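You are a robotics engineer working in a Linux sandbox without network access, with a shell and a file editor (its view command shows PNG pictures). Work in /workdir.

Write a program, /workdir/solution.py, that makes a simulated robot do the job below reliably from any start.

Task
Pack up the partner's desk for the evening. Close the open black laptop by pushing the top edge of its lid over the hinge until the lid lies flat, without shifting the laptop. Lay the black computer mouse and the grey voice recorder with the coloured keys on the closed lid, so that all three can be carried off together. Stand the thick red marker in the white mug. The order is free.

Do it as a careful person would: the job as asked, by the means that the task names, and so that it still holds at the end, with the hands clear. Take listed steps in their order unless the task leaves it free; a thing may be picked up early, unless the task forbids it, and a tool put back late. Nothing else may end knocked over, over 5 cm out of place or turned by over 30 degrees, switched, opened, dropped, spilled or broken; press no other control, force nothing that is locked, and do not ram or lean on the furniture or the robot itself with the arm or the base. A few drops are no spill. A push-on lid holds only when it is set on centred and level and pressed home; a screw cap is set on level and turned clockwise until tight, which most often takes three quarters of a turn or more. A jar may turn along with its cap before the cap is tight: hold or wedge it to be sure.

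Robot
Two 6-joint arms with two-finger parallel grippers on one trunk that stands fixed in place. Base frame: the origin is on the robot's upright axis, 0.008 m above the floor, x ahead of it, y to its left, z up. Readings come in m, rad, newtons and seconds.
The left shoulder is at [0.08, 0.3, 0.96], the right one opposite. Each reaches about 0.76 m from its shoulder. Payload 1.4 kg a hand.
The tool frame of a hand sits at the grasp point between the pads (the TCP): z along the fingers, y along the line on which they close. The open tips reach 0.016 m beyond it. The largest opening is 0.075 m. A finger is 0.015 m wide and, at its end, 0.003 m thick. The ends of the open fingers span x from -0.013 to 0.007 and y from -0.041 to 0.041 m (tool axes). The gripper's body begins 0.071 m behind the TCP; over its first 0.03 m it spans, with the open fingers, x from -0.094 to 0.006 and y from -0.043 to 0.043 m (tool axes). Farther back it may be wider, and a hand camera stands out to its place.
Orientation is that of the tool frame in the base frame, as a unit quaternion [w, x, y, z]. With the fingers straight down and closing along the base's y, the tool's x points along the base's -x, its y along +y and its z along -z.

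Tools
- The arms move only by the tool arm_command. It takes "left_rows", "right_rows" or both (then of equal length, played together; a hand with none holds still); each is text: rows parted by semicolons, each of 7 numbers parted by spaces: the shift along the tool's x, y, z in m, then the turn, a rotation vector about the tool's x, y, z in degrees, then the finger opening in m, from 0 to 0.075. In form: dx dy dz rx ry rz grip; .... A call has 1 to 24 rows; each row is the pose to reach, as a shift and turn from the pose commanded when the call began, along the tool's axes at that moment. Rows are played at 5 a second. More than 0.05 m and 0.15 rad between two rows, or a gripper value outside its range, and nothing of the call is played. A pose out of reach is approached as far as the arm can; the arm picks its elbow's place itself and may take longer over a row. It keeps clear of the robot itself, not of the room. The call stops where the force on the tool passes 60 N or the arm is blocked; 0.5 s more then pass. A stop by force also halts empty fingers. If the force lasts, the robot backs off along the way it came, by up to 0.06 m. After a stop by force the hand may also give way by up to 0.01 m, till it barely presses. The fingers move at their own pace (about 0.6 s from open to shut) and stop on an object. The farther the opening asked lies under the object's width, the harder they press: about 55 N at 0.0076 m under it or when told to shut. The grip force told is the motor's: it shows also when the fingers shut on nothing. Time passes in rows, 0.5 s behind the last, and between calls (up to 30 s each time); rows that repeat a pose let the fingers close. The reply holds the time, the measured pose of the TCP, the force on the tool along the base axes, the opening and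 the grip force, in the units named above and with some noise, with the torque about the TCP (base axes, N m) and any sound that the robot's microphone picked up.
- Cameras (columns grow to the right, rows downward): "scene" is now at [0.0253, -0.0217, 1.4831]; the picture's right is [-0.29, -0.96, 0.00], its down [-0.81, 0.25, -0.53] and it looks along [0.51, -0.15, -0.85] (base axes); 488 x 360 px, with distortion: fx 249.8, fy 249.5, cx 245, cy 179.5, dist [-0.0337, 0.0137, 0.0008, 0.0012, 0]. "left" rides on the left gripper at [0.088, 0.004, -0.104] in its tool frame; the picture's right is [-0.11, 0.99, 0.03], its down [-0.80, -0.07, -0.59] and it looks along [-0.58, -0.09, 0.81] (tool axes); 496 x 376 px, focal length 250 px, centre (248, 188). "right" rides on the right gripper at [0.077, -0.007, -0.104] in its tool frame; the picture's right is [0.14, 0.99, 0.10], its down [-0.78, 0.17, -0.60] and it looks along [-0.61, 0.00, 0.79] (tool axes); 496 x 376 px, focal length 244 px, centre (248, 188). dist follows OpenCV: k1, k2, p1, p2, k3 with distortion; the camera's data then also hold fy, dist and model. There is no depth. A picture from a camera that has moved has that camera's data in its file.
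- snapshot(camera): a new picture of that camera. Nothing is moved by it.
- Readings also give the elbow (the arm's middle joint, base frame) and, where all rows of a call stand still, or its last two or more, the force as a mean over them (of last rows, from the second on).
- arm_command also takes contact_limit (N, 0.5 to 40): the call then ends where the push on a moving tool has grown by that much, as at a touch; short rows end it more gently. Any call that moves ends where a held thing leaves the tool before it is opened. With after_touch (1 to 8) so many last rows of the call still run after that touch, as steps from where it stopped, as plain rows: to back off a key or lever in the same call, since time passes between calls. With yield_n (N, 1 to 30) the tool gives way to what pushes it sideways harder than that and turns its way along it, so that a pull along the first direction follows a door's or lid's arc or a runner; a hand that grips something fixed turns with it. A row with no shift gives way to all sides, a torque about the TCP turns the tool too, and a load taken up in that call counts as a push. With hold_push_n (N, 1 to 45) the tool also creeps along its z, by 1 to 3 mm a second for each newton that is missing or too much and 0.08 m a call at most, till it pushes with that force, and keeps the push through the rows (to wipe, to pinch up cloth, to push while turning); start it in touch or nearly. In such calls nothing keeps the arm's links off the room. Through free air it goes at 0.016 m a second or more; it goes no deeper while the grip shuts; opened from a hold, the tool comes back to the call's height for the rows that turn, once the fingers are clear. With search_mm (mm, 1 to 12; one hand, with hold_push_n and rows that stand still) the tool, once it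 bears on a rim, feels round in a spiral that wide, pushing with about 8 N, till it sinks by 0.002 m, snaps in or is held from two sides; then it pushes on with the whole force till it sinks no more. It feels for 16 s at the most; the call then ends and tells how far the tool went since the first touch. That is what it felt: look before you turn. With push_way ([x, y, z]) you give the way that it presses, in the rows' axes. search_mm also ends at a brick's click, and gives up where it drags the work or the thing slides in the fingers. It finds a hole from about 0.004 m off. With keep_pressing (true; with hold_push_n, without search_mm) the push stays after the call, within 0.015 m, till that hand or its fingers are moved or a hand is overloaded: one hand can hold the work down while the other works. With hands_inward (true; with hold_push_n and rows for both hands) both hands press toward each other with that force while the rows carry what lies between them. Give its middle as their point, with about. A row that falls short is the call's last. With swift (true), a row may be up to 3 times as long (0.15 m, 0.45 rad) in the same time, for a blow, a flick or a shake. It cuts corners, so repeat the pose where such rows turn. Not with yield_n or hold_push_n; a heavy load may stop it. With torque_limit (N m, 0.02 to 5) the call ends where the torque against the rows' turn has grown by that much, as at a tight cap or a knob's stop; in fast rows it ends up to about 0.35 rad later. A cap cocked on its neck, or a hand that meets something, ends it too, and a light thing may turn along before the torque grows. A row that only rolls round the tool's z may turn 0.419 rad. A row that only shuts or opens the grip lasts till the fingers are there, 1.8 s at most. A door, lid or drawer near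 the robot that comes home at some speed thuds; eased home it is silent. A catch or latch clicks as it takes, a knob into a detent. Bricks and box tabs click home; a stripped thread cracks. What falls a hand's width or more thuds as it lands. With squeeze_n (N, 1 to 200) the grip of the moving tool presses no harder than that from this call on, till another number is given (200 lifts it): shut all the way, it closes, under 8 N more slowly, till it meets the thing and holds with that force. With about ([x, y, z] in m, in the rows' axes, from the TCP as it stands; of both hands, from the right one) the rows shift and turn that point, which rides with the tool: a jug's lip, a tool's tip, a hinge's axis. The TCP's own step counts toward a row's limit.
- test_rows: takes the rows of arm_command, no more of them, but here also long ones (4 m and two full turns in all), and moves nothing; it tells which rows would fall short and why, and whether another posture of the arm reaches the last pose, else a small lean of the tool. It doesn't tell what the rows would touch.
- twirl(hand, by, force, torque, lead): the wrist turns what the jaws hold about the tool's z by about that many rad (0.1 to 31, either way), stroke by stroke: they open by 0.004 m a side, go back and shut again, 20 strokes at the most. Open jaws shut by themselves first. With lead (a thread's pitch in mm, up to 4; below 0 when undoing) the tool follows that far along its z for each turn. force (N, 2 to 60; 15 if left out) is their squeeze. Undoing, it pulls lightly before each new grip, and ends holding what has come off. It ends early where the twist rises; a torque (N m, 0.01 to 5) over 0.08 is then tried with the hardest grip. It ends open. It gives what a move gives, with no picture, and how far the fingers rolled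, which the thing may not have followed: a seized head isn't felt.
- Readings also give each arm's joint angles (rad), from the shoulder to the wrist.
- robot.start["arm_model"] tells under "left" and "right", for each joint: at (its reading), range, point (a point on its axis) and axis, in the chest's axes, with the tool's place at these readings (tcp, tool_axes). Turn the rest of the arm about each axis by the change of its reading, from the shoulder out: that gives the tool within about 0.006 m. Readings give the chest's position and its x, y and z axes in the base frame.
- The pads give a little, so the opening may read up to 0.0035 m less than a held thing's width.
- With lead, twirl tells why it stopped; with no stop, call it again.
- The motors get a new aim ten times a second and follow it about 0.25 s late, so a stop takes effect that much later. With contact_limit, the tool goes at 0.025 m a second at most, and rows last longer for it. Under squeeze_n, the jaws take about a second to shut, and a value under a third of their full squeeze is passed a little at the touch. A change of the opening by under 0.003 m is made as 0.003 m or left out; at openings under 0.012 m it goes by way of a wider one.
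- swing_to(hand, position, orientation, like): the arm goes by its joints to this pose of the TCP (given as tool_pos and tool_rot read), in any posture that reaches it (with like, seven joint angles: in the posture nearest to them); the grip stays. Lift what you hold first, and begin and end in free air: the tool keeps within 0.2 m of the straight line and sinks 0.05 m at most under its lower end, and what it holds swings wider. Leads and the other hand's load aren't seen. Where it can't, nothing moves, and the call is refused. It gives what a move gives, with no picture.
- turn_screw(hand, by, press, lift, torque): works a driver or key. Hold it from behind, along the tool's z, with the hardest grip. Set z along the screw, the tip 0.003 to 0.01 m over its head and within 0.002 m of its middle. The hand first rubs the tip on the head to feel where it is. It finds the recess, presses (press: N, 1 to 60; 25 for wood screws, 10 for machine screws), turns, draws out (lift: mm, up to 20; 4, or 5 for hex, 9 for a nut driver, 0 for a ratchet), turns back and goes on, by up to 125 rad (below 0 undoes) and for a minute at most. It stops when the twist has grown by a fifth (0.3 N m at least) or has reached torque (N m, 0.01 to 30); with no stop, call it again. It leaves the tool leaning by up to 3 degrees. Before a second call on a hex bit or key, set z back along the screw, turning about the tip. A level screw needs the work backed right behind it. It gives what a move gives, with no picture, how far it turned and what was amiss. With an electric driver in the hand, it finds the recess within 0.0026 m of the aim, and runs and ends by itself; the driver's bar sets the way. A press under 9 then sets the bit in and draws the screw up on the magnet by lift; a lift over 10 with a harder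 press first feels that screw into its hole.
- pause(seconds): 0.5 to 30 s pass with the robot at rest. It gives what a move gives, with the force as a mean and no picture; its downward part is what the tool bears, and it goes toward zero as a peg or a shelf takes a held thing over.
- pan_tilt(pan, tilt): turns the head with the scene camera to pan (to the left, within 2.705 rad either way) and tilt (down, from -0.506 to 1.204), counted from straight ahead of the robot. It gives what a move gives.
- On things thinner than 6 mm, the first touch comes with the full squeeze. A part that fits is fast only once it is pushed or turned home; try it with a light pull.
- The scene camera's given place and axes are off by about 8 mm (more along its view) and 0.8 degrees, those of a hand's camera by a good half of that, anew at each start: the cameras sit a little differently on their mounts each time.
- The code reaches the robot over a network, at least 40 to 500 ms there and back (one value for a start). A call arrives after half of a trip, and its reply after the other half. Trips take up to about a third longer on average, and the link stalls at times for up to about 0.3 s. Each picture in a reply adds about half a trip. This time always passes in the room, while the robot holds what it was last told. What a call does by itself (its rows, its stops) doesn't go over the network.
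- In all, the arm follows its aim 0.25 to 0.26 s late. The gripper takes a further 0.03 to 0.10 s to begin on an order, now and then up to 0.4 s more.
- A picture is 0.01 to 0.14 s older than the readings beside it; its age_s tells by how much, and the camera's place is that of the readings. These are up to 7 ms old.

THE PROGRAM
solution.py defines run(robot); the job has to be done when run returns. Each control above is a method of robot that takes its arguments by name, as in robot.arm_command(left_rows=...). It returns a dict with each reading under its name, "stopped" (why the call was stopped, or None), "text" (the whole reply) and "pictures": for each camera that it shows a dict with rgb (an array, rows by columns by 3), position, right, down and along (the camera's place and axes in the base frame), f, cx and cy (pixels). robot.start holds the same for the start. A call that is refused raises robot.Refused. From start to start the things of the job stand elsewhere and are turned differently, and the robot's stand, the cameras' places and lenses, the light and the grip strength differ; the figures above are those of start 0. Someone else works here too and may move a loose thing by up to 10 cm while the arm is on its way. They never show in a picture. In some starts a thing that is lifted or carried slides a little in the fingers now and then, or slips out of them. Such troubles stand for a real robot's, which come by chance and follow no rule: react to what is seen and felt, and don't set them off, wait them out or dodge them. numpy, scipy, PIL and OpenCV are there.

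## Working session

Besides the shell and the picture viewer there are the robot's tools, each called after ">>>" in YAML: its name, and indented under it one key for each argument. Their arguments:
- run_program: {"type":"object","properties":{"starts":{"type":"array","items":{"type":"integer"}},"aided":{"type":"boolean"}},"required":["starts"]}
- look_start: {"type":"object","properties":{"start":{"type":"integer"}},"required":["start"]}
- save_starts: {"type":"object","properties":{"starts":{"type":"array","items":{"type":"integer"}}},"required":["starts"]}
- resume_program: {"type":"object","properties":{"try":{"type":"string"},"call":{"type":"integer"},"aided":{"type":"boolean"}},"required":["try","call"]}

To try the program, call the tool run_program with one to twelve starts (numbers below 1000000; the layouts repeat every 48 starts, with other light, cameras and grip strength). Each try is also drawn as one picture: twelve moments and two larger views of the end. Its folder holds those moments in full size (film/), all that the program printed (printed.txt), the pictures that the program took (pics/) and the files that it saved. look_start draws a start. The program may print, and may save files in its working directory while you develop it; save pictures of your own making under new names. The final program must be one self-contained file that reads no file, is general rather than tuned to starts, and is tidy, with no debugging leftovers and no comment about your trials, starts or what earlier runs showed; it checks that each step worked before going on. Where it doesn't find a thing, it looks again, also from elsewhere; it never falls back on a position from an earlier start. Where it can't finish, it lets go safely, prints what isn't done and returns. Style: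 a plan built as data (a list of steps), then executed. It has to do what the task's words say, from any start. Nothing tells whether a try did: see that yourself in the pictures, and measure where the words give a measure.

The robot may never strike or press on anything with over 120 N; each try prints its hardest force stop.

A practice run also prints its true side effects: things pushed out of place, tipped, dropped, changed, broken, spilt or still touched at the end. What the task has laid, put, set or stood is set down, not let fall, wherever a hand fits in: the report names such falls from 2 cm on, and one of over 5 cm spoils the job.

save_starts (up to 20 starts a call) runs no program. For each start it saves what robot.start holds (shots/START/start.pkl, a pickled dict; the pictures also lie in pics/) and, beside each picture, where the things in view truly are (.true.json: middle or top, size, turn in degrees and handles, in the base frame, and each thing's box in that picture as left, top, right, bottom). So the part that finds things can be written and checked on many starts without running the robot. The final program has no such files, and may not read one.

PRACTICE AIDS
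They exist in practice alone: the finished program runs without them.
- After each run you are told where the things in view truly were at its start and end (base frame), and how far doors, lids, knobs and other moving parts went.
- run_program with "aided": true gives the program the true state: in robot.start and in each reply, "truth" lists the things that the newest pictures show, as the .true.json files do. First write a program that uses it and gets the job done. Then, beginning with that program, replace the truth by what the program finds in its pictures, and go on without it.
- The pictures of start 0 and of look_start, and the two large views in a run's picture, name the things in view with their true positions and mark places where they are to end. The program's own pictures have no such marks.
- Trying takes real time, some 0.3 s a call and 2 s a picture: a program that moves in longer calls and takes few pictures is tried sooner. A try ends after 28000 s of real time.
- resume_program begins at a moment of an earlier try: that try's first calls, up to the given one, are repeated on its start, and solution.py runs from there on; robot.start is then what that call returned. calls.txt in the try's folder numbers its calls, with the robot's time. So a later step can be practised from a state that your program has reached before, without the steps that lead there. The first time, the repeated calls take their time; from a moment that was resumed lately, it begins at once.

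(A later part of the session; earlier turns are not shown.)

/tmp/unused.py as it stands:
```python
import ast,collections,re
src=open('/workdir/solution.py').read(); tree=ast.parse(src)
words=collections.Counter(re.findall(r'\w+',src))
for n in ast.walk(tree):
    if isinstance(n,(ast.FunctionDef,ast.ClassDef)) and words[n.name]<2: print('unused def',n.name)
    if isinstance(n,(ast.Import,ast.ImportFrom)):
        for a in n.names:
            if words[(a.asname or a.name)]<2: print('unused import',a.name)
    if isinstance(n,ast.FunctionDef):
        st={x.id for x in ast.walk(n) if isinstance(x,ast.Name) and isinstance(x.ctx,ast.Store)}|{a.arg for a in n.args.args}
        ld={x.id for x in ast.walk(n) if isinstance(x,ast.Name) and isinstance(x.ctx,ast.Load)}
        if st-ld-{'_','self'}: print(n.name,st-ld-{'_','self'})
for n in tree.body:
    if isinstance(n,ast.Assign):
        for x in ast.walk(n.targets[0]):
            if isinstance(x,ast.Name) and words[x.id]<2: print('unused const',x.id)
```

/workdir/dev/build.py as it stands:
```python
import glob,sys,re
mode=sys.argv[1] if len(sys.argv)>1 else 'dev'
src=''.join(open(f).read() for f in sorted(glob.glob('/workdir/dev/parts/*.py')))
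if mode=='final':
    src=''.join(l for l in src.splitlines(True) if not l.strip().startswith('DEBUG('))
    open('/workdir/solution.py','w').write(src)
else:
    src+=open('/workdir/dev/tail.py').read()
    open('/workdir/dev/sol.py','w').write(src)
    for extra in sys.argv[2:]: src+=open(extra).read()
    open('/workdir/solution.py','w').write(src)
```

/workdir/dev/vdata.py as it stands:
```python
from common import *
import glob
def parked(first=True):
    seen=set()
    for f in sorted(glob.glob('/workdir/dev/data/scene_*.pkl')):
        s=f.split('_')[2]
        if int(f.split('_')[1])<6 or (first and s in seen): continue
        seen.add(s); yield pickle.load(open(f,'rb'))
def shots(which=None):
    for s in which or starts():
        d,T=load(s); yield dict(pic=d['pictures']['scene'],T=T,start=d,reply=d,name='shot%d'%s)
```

>>> run_program:
  starts: [38,38,130,359,360,361,363,366]

```text
start 38: the program ran to its end; ended at 452 s after 331 calls; force stops 0; side effects: none; picture: runs/053_start38/film.png
truly, at the start (base frame, m): partner laptop lid middle [0.521, -0.259, 0.881], turned to 105.0 degrees (shut 0.0, open 105.0); computer mouse middle [0.598, 0.086, 0.763], turned 102.0 degrees; partner laptop middle [0.51, -0.106, 0.751], turned -176.0 degrees; voice recorder middle [0.439, 0.101, 0.754], turned 110.0 degrees; marker middle [0.393, 0.234, 0.752], turned 52.0 degrees; mug middle [0.522, 0.277, 0.791], turned 147.0 degrees; partner laptop power key middle [0.368, -0.214, 0.758], slid to -0.0 (shut 0.0, open 0.002); voice recorder stop key middle [0.463, 0.11, 0.767], slid to -0.0 (shut 0.0, open 0.002); voice recorder play key middle [0.484, 0.118, 0.767], slid to -0.0 (shut 0.0, open 0.002); voice recorder record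 key middle [0.443, 0.102, 0.767], slid to -0.0 (shut 0.0, open 0.002); partner laptop print key middle [0.364, -0.161, 0.758], slid to -0.0 (shut 0.0, open 0.002); summons sheet middle [0.71, 0.476, 0.744], its own corners [[0.546, 0.553, 0.744], [0.583, 0.346, 0.744], [0.875, 0.399, 0.744], [0.838, 0.605, 0.744]], 100% lying open; court diary middle [0.798, 0.21, 0.785], turned -78.0 degrees
truly, at the end (base frame, m): partner laptop lid middle [0.51, -0.105, 0.765], turned to -0.0 degrees (shut 0.0, open 105.0); computer mouse middle [0.42, -0.132, 0.787], turned 5.0 degrees; partner laptop middle [0.51, -0.106, 0.751], turned -176.0 degrees; voice recorder middle [0.532, -0.108, 0.779], turned -176.0 degrees; marker middle [0.55, 0.271, 0.813], turned -174.0 degrees; mug middle [0.525, 0.277, 0.791], turned 150.0 degrees
truly, parts that move: partner laptop lid turns from 0 (shut) to 105 (open) degrees: 105 at the start, -0 to 105 on the way, -0 at the end; partner laptop power key slides from 0 (shut) to 2 (open) mm: -0 at the start, -0 to -0 on the way, -0 at the end; voice recorder stop key slides from 0 (shut) to 2 (open) mm: -0 at the start, -0 to -0 on the way, -0 at the end; voice recorder play key slides from 0 (shut) to 2 (open) mm: -0 at the start, -0 to -0 on the way, -0 at the end; voice recorder record key slides from 0 (shut) to 2 (open) mm: -0 at the start, -0 to -0 on the way, -0 at the end; partner laptop print key slides from 0 (shut) to 2 (open) mm: -0 at the start, -0 to -0 on the way, -0 at the end
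Setback: the recorder is no longer where it was seen
Setback: the recorder is no longer where it was seen
Setback: the recorder is no longer where it was seen
The desk is packed up.

start 130: the program ran to its end; ended at 587 s after 453 calls; force stops 0; side effects: none; picture: runs/053_start130/film.png
truly, at the start (base frame, m): partner laptop lid middle [0.665, -0.29, 0.897], turned to 105.0 degrees (shut 0.0, open 105.0); computer mouse middle [0.694, 0.134, 0.779], turned -167.0 degrees; partner laptop middle [0.619, -0.145, 0.767], turned -162.0 degrees; voice recorder middle [0.555, 0.097, 0.771], turned -59.0 degrees; marker middle [0.519, 0.324, 0.769], turned 23.0 degrees; mug middle [0.652, 0.298, 0.807], turned -20.0 degrees; partner laptop power key middle [0.506, -0.283, 0.774], slid to -0.0 (shut 0.0, open 0.002); partner laptop print key middle [0.49, -0.232, 0.774], slid to -0.0 (shut 0.0, open 0.002); voice recorder stop key middle [0.533, 0.083, 0.783], slid to -0.0 (shut 0.0, open 0.002); voice recorder play key middle [0.514, 0.072, 0.783], slid to -0.0 (shut 0.0, open 0.002); voice recorder record key middle [0.552, 0.095, 0.783], slid to -0.0 (shut 0.0, open 0.002)
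truly, at the end (base frame, m): partner laptop lid middle [0.618, -0.144, 0.781], turned to -0.0 degrees (shut 0.0, open 105.0); computer mouse middle [0.653, -0.135, 0.803], turned 140.0 degrees; partner laptop middle [0.619, -0.145, 0.767], turned -162.0 degrees; voice recorder middle [0.525, -0.162, 0.795], turned -161.0 degrees; marker middle [0.645, 0.305, 0.836], turned -27.0 degrees; mug middle [0.653, 0.299, 0.807], turned -19.0 degrees
truly, parts that move: partner laptop lid turns from 0 (shut) to 105 (open) degrees: 105 at the start, -0 to 105 on the way, -0 at the end; partner laptop power key slides from 0 (shut) to 2 (open) mm: -0 at the start, -0 to -0 on the way, -0 at the end; partner laptop print key slides from 0 (shut) to 2 (open) mm: -0 at the start, -0 to -0 on the way, -0 at the end; voice recorder stop key slides from 0 (shut) to 2 (open) mm: -0 at the start, -0 to -0 on the way, -0 at the end; voice recorder play key slides from 0 (shut) to 2 (open) mm: -0 at the start, -0 to -0 on the way, -0 at the end; voice recorder record key slides from 0 (shut) to 2 (open) mm: -0 at the start, -0 to -0 on the way, -0 at the end
Setback: the recorder is no longer where it was seen
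Setback: stopped in row 17 (right hand): the held thing left the tool; the commanded pose is now the measured one
The desk is packed up.

start 359: the program ran to its end; ended at 442 s after 271 calls; force stops 0; side effects: none; picture: runs/053_start359/film.png
truly, at the start (base frame, m): partner laptop lid middle [0.497, -0.208, 0.878], turned to 105.0 degrees (shut 0.0, open 105.0); computer mouse middle [0.561, 0.157, 0.759], turned -143.0 degrees; partner laptop middle [0.485, -0.055, 0.748], turned -176.0 degrees; voice recorder middle [0.34, 0.161, 0.751], turned -152.0 degrees; marker middle [0.398, 0.388, 0.749], turned 151.0 degrees; mug middle [0.517, 0.279, 0.788], turned -1.0 degrees; voice recorder play key middle [0.317, 0.203, 0.764], slid to -0.0 (shut 0.0, open 0.002); voice recorder stop key middle [0.328, 0.184, 0.764], slid to -0.0 (shut 0.0, open 0.002); partner laptop power key middle [0.344, -0.164, 0.755], slid to -0.0 (shut 0.0, open 0.002); voice recorder record key middle [0.338, 0.164, 0.764], slid to -0.0 (shut 0.0, open 0.002); partner laptop print key middle [0.34, -0.11, 0.755], slid to -0.0 (shut 0.0, open 0.002); summons sheet middle [0.709, 0.517, 0.741], its own corners [[0.546, 0.599, 0.741], [0.577, 0.391, 0.741], [0.871, 0.435, 0.741], [0.84, 0.643, 0.741]], 100% lying open; costs sheet middle [0.774, -0.132, 0.741], its own corners [[0.815, -0.051, 0.741], [0.711, -0.067, 0.741], [0.733, -0.213, 0.741], [0.837, -0.198, 0.741]], 100% lying open; court diary middle [0.807, 0.213, 0.78], turned -73.0 degrees
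truly, at the end (base frame, m): partner laptop lid middle [0.485, -0.054, 0.762], turned to -0.0 degrees (shut 0.0, open 105.0); computer mouse middle [0.509, -0.063, 0.783], turned 19.0 degrees; partner laptop middle [0.485, -0.055, 0.748], turned -176.0 degrees; voice recorder middle [0.382, -0.074, 0.776], turned -177.0 degrees; marker middle [0.495, 0.285, 0.81], turned 161.0 degrees; mug middle [0.523, 0.283, 0.788], turned -2.0 degrees; voice recorder record key middle [0.382, -0.07, 0.789], slid to -0.0 (shut 0.0, open 0.002)
truly, parts that move: partner laptop lid turns from 0 (shut) to 105 (open) degrees: 105 at the start, -0 to 105 on the way, -0 at the end; voice recorder play key slides from 0 (shut) to 2 (open) mm: -0 at the start, -0 to -0 on the way, -0 at the end; voice recorder stop key slides from 0 (shut) to 2 (open) mm: -0 at the start, -0 to -0 on the way, -0 at the end; partner laptop power key slides from 0 (shut) to 2 (open) mm: -0 at the start, -0 to -0 on the way, -0 at the end; voice recorder record key slides from 0 (shut) to 2 (open) mm: -0 at the start, -0 to -0 on the way, -0 at the end; partner laptop print key slides from 0 (shut) to 2 (open) mm: -0 at the start, -0 to -0 on the way, -0 at the end
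The desk is packed up.

start 360: the program ran to its end; ended at 327 s after 254 calls; force stops 0; side effects: none; picture: runs/053_start360/film.png
truly, at the start (base frame, m): partner laptop lid middle [0.476, -0.257, 0.882], turned to 105.0 degrees (shut 0.0, open 105.0); computer mouse middle [0.59, 0.108, 0.764], turned -90.0 degrees; partner laptop middle [0.478, -0.104, 0.752], turned 179.0 degrees; voice recorder middle [0.428, 0.086, 0.756], turned -110.0 degrees; marker middle [0.424, 0.326, 0.754], turned -60.0 degrees; mug middle [0.563, 0.239, 0.792], turned -150.0 degrees; voice recorder play key middle [0.382, 0.102, 0.768], slid to -0.0 (shut 0.0, open 0.002); voice recorder stop key middle [0.403, 0.095, 0.768], slid to -0.0 (shut 0.0, open 0.002); voice recorder record key middle [0.424, 0.088, 0.768], slid to -0.0 (shut 0.0, open 0.002); partner laptop power key middle [0.327, -0.198, 0.759], slid to -0.0 (shut 0.0, open 0.002); partner laptop print key middle [0.328, -0.145, 0.759], slid to -0.0 (shut 0.0, open 0.002); summons sheet middle [0.768, 0.437, 0.745], its own corners [[0.616, 0.536, 0.745], [0.624, 0.326, 0.745], [0.921, 0.338, 0.745], [0.913, 0.548, 0.745]], 100% lying open
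truly, at the end (base frame, m): partner laptop lid middle [0.478, -0.103, 0.766], turned to -0.0 degrees (shut 0.0, open 105.0); computer mouse middle [0.407, -0.108, 0.789], turned 169.0 degrees; partner laptop middle [0.478, -0.104, 0.752], turned 179.0 degrees; voice recorder middle [0.556, -0.09, 0.78], turned -5.0 degrees; marker middle [0.589, 0.231, 0.82], turned 105.0 degrees; mug middle [0.564, 0.239, 0.792], turned -151.0 degrees
truly, parts that move: partner laptop lid turns from 0 (shut) to 105 (open) degrees: 105 at the start, -0 to 105 on the way, -0 at the end; voice recorder play key slides from 0 (shut) to 2 (open) mm: -0 at the start, -0 to -0 on the way, -0 at the end; voice recorder stop key slides from 0 (shut) to 2 (open) mm: -0 at the start, -0 to -0 on the way, -0 at the end; voice recorder record key slides from 0 (shut) to 2 (open) mm: -0 at the start, -0 to -0 on the way, -0 at the end; partner laptop power key slides from 0 (shut) to 2 (open) mm: -0 at the start, -0 to -0 on the way, -0 at the end; partner laptop print key slides from 0 (shut) to 2 (open) mm: -0 at the start, -0 to -0 on the way, -0 at the end
The desk is packed up.

start 361: the program ran to its end; ended at 380 s after 282 calls; force stops 0; side effects: none; picture: runs/053_start361/film.png
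truly, at the start (base frame, m): partner laptop lid middle [0.337, -0.154, 0.895], turned to 103.9 degrees (shut 0.0, open 105.0); computer mouse middle [0.623, 0.089, 0.774], turned -48.0 degrees; partner laptop middle [0.445, -0.05, 0.764], turned 134.0 degrees; voice recorder middle [0.468, 0.17, 0.767], turned -137.0 degrees; marker middle [0.61, 0.321, 0.765], turned 76.0 degrees; mug middle [0.676, 0.211, 0.804], turned 118.0 degrees; voice recorder play key middle [0.435, 0.206, 0.78], slid to -0.0 (shut 0.0, open 0.002); voice recorder stop key middle [0.45, 0.189, 0.78], slid to -0.0 (shut 0.0, open 0.002); voice recorder record key middle [0.465, 0.173, 0.78], slid to -0.0 (shut 0.0, open 0.002); costs sheet middle [0.601, -0.293, 0.757], its own corners [[0.686, -0.263, 0.757], [0.601, -0.202, 0.757], [0.515, -0.323, 0.757], [0.601, -0.383, 0.757]], 100% lying open; partner laptop print key middle [0.311, 0.028, 0.771], slid to -0.0 (shut 0.0, open 0.002); partner laptop power key middle [0.272, -0.009, 0.771], slid to -0.0 (shut 0.0, open 0.002)
truly, at the end (base frame, m): partner laptop lid middle [0.446, -0.049, 0.778], turned to -0.0 degrees (shut 0.0, open 105.0); computer mouse middle [0.506, -0.102, 0.799], turned -76.0 degrees; partner laptop middle [0.445, -0.05, 0.764], turned 134.0 degrees; voice recorder middle [0.389, 0.001, 0.792], turned -45.0 degrees; marker middle [0.689, 0.177, 0.831], turned 74.0 degrees; mug middle [0.676, 0.211, 0.804], turned 118.0 degrees
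truly, parts that move: partner laptop lid turns from 0 (shut) to 105 (open) degrees: 103.9 at the start, -0 to 103.9 on the way, -0 at the end; voice recorder play key slides from 0 (shut) to 2 (open) mm: -0 at the start, -0 to -0 on the way, -0 at the end; voice recorder stop key slides from 0 (shut) to 2 (open) mm: -0 at the start, -0 to -0 on the way, -0 at the end; voice recorder record key slides from 0 (shut) to 2 (open) mm: -0 at the start, -0 to -0 on the way, -0 at the end; partner laptop print key slides from 0 (shut) to 2 (open) mm: -0 at the start, -0 to -0 on the way, -0 at the end; partner laptop power key slides from 0 (shut) to 2 (open) mm: -0 at the start, -0 to -0 on the way, -0 at the end
The desk is packed up.

start 363: the program ran to its end; ended at 375 s after 300 calls; force stops 0; side effects: none; picture: runs/053_start363/film.png
truly, at the start (base frame, m): partner laptop lid middle [0.513, -0.303, 0.895], turned to 105.0 degrees (shut 0.0, open 105.0); computer mouse middle [0.601, 0.122, 0.776], turned 116.0 degrees; partner laptop middle [0.531, -0.151, 0.765], turned 173.0 degrees; voice recorder middle [0.441, 0.105, 0.769], turned -90.0 degrees; marker middle [0.466, 0.352, 0.767], turned -122.0 degrees; mug middle [0.561, 0.248, 0.805], turned -1.0 degrees; voice recorder play key middle [0.393, 0.105, 0.781], slid to -0.0 (shut 0.0, open 0.002); voice recorder stop key middle [0.415, 0.105, 0.781], slid to -0.0 (shut 0.0, open 0.002); voice recorder record key middle [0.437, 0.105, 0.781], slid to -0.0 (shut 0.0, open 0.002); partner laptop power key middle [0.372, -0.231, 0.772], slid to -0.0 (shut 0.0, open 0.002); mobile phone middle [0.506, -0.794, 0.762], turned -87.0 degrees; partner laptop print key middle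 [0.378, -0.178, 0.772], slid to -0.0 (shut 0.0, open 0.002); summons sheet middle [0.771, 0.469, 0.758], its own corners [[0.612, 0.557, 0.758], [0.635, 0.348, 0.758], [0.93, 0.381, 0.758], [0.907, 0.59, 0.758]], 100% lying open
truly, at the end (base frame, m): partner laptop lid middle [0.531, -0.15, 0.779], turned to -0.0 degrees (shut 0.0, open 105.0); computer mouse middle [0.439, -0.134, 0.8], turned -9.0 degrees; partner laptop middle [0.531, -0.151, 0.765], turned 173.0 degrees; voice recorder middle [0.58, -0.157, 0.793], turned -22.0 degrees; marker middle [0.525, 0.244, 0.832], turned 7.0 degrees; mug middle [0.562, 0.248, 0.805], turned -1.0 degrees; voice recorder play key middle [0.562, -0.201, 0.806], slid to -0.0 (shut 0.0, open 0.002)
truly, parts that move: partner laptop lid turns from 0 (shut) to 105 (open) degrees: 105 at the start, -0 to 105 on the way, -0 at the end; voice recorder play key slides from 0 (shut) to 2 (open) mm: -0 at the start, -0 to -0 on the way, -0 at the end; voice recorder stop key slides from 0 (shut) to 2 (open) mm: -0 at the start, -0 to -0 on the way, -0 at the end; voice recorder record key slides from 0 (shut) to 2 (open) mm: -0 at the start, -0 to -0 on the way, -0 at the end; partner laptop power key slides from 0 (shut) to 2 (open) mm: -0 at the start, -0 to -0 on the way, -0 at the end; partner laptop print key slides from 0 (shut) to 2 (open) mm: -0 at the start, -0 to -0 on the way, -0 at the end
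The desk is packed up.

start 366: the program ran to its end; ended at 364 s after 284 calls; force stops 0; side effects: none; picture: runs/053_start366/film.png
truly, at the start (base frame, m): partner laptop lid middle [0.611, -0.257, 0.885], turned to 105.0 degrees (shut 0.0, open 105.0); computer mouse middle [0.676, 0.112, 0.766], turned -158.0 degrees; partner laptop middle [0.588, -0.106, 0.755], turned -171.0 degrees; voice recorder middle [0.549, 0.114, 0.758], turned -160.0 degrees; marker middle [0.531, 0.259, 0.756], turned 30.0 degrees; mug middle [0.536, 0.365, 0.795], turned 77.0 degrees; partner laptop power key middle [0.455, -0.224, 0.761], slid to -0.0 (shut 0.0, open 0.002); partner laptop print key middle [0.447, -0.172, 0.761], slid to -0.0 (shut 0.0, open 0.002); voice recorder play key middle [0.533, 0.16, 0.771], slid to -0.0 (shut 0.0, open 0.002); voice recorder stop key middle [0.54, 0.139, 0.771], slid to -0.0 (shut 0.0, open 0.002); voice recorder record key middle [0.547, 0.118, 0.771], slid to -0.0 (shut 0.0, open 0.002); summons sheet middle [0.771, 0.486, 0.747], its own corners [[0.605, 0.56, 0.748], [0.646, 0.354, 0.748], [0.937, 0.411, 0.748], [0.897, 0.617, 0.747]], 100% lying open
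truly, at the end (base frame, m): partner laptop lid middle [0.587, -0.105, 0.769], turned to -0.0 degrees (shut 0.0, open 105.0); computer mouse middle [0.612, -0.085, 0.79], turned -155.0 degrees; partner laptop middle [0.588, -0.106, 0.755], turned -171.0 degrees; voice recorder middle [0.514, -0.123, 0.783], turned -144.0 degrees; marker middle [0.528, 0.351, 0.823], turned -151.0 degrees; mug middle [0.539, 0.364, 0.795], turned 78.0 degrees
truly, parts that move: partner laptop lid turns from 0 (shut) to 105 (open) degrees: 105 at the start, -0 to 105 on the way, -0 at the end; partner laptop power key slides from 0 (shut) to 2 (open) mm: -0 at the start, -0 to -0 on the way, -0 at the end; partner laptop print key slides from 0 (shut) to 2 (open) mm: -0 at the start, -0 to -0 on the way, -0 at the end; voice recorder play key slides from 0 (shut) to 2 (open) mm: -0 at the start, -0 to -0 on the way, -0 at the end; voice recorder stop key slides from 0 (shut) to 2 (open) mm: -0 at the start, -0 to -0 on the way, -0 at the end; voice recorder record key slides from 0 (shut) to 2 (open) mm: -0 at the start, -0 to -0 on the way, -0 at the end
The desk is packed up.
```

```bash
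cd /workdir/runs/053_start38 && grep -e "inspect" -e "grasp" -e Setback -e "grip" -e "# down" -e "set down" debug.txt | cut -c1-130; grep survey debug.txt | sed -n '2p;$p' | cut -c1-150
```

```text
  # grasp right tilt 22 lean 0 [ 0.5724 -0.1238  0.7668]
  # inspect recorder [0.31 0.09 0.1 ] [-8.2 51.4 13. ] 0.5 rec(444,130,756|197)
Setback: the recorder is no longer where it was seen
  # grasp right tilt 45 lean 0 [ 0.5469 -0.1255  0.7668]
  # inspect recorder [ 0.   -0.    0.06] [-1.6  9.9  4.1] 0.1 rec(450,90,747|199)
Setback: the recorder is no longer where it was seen
  # grasp left tilt -7 lean 0 [0.36   0.068  0.7428]
  # inspect recorder [0.54 0.41 0.21] [-15.1  21.2  -2.8] 1.2 rec(437,100,740|205)
  # inspect recorder [0.59 0.39 0.24] [-10.4  24.4  -4.7] 1.8 rec(441,104,738|205)
  # inspect recorder [0.69 0.39 0.28] [-10.1  24.   -3.9] 1.9 rec(442,103,739|206)
  # inspect recorder [0.7  0.37 0.32] [-9.4 23.9 -3.5] 2.0 rec(442,103,739|206)
  # down 0.0028
  # grip 0.0557 [-0.5  1.8  2.6]
  # set down -0.001 0.0557
  # grasp right tilt 0 lean 0 [ 0.4221 -0.1325  0.7668]
  # inspect recorder [0.39 0.42 0.12] [-2.6 40.5  8.9] -1.9 rec(362,103,752|179)
Setback: the recorder is no longer where it was seen
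  # grasp right tilt 30 lean 0 [ 0.5469 -0.1255  0.7668]
  # inspect recorder [0.49 0.2  0.06] [-14.1  49.9  13.9] -2.3 rec(351,112,757|177)
  # inspect recorder [0.52 0.16 0.34] [1.8 1.5 2.2] -4.9 rec(353,114,745|174)
  # inspect recorder [0.53 0.15 0.25] [-3.2 -1.8  6.6] -5.6 rec(348,110,749|174)
  # inspect recorder [0.48 0.13 0.22] [-5.3 -3.4  9.2] -5.9 rec(345,109,752|173)
  # down 0.0017
  # grip 0.0568 [0.  0.9 1.8]
  # set down 0.0056 0.0557
  # grasp left tilt 38 lean -6 [ 0.4229 -0.1328  0.7668]
  # inspect mouse [0.29] [-11.1  21.9 -11.3] 1.7 mou(598,85,731|12)
  # inspect mouse [0.3] [-10.   23.4  -7.6] -1.1 mou(599,87,735|9)
  # inspect mouse [0.32] [-13.   22.5  -4.5] -0.3 mou(596,86,738|10)
  # down -0.0035
  # grip 0.058 [ 1.3  0.8 -3.1]
  # set down -0.0039 0.0574
  # grasp left tilt 0 lean 0 None
  # inspect marker [0.74] [-28.8  27.5  -1. ] 5.0 mar(384,245,742|57)
  # inspect marker [0.78] [ 5.7  5.6 -0.6] 5.6 mar(390,251,742|57)
  # inspect marker [0.7] [7.2 6.1 0.3] 5.3 mar(391,251,743|57)
  # down -0.0049
  # grip 0.0162 [-5.4  4.1 -5. ]
  # survey lap(522,-129,743|92) rec(452,78,743|204) mug(548,245,743|350) mar(413,219,743|51) mou(609,63,743|9) a102.0
  # survey lap(522,-127,743|93) rec(539,-122,767|-87) mug(551,246,743|330) mar(551,246,743|330) mou(413,-143,767|72) a0.0
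```

```bash
cd /workdir/dev && cp -r parts parts_bak_054 && python3 build.py final && cd .. && awk 'length>120' solution.py; python3 /tmp/unused.py; grep -i -n -e debug -e truth -e "open(" -e pickle solution.py; python3 -c "import solution"; wc -l solution.py; cp solution.py dev/final_054.py; md5sum solution.py
```

```text
unused def run
1907 solution.py
e1998b2e69ce675d10cc10d92adde127  solution.py
```

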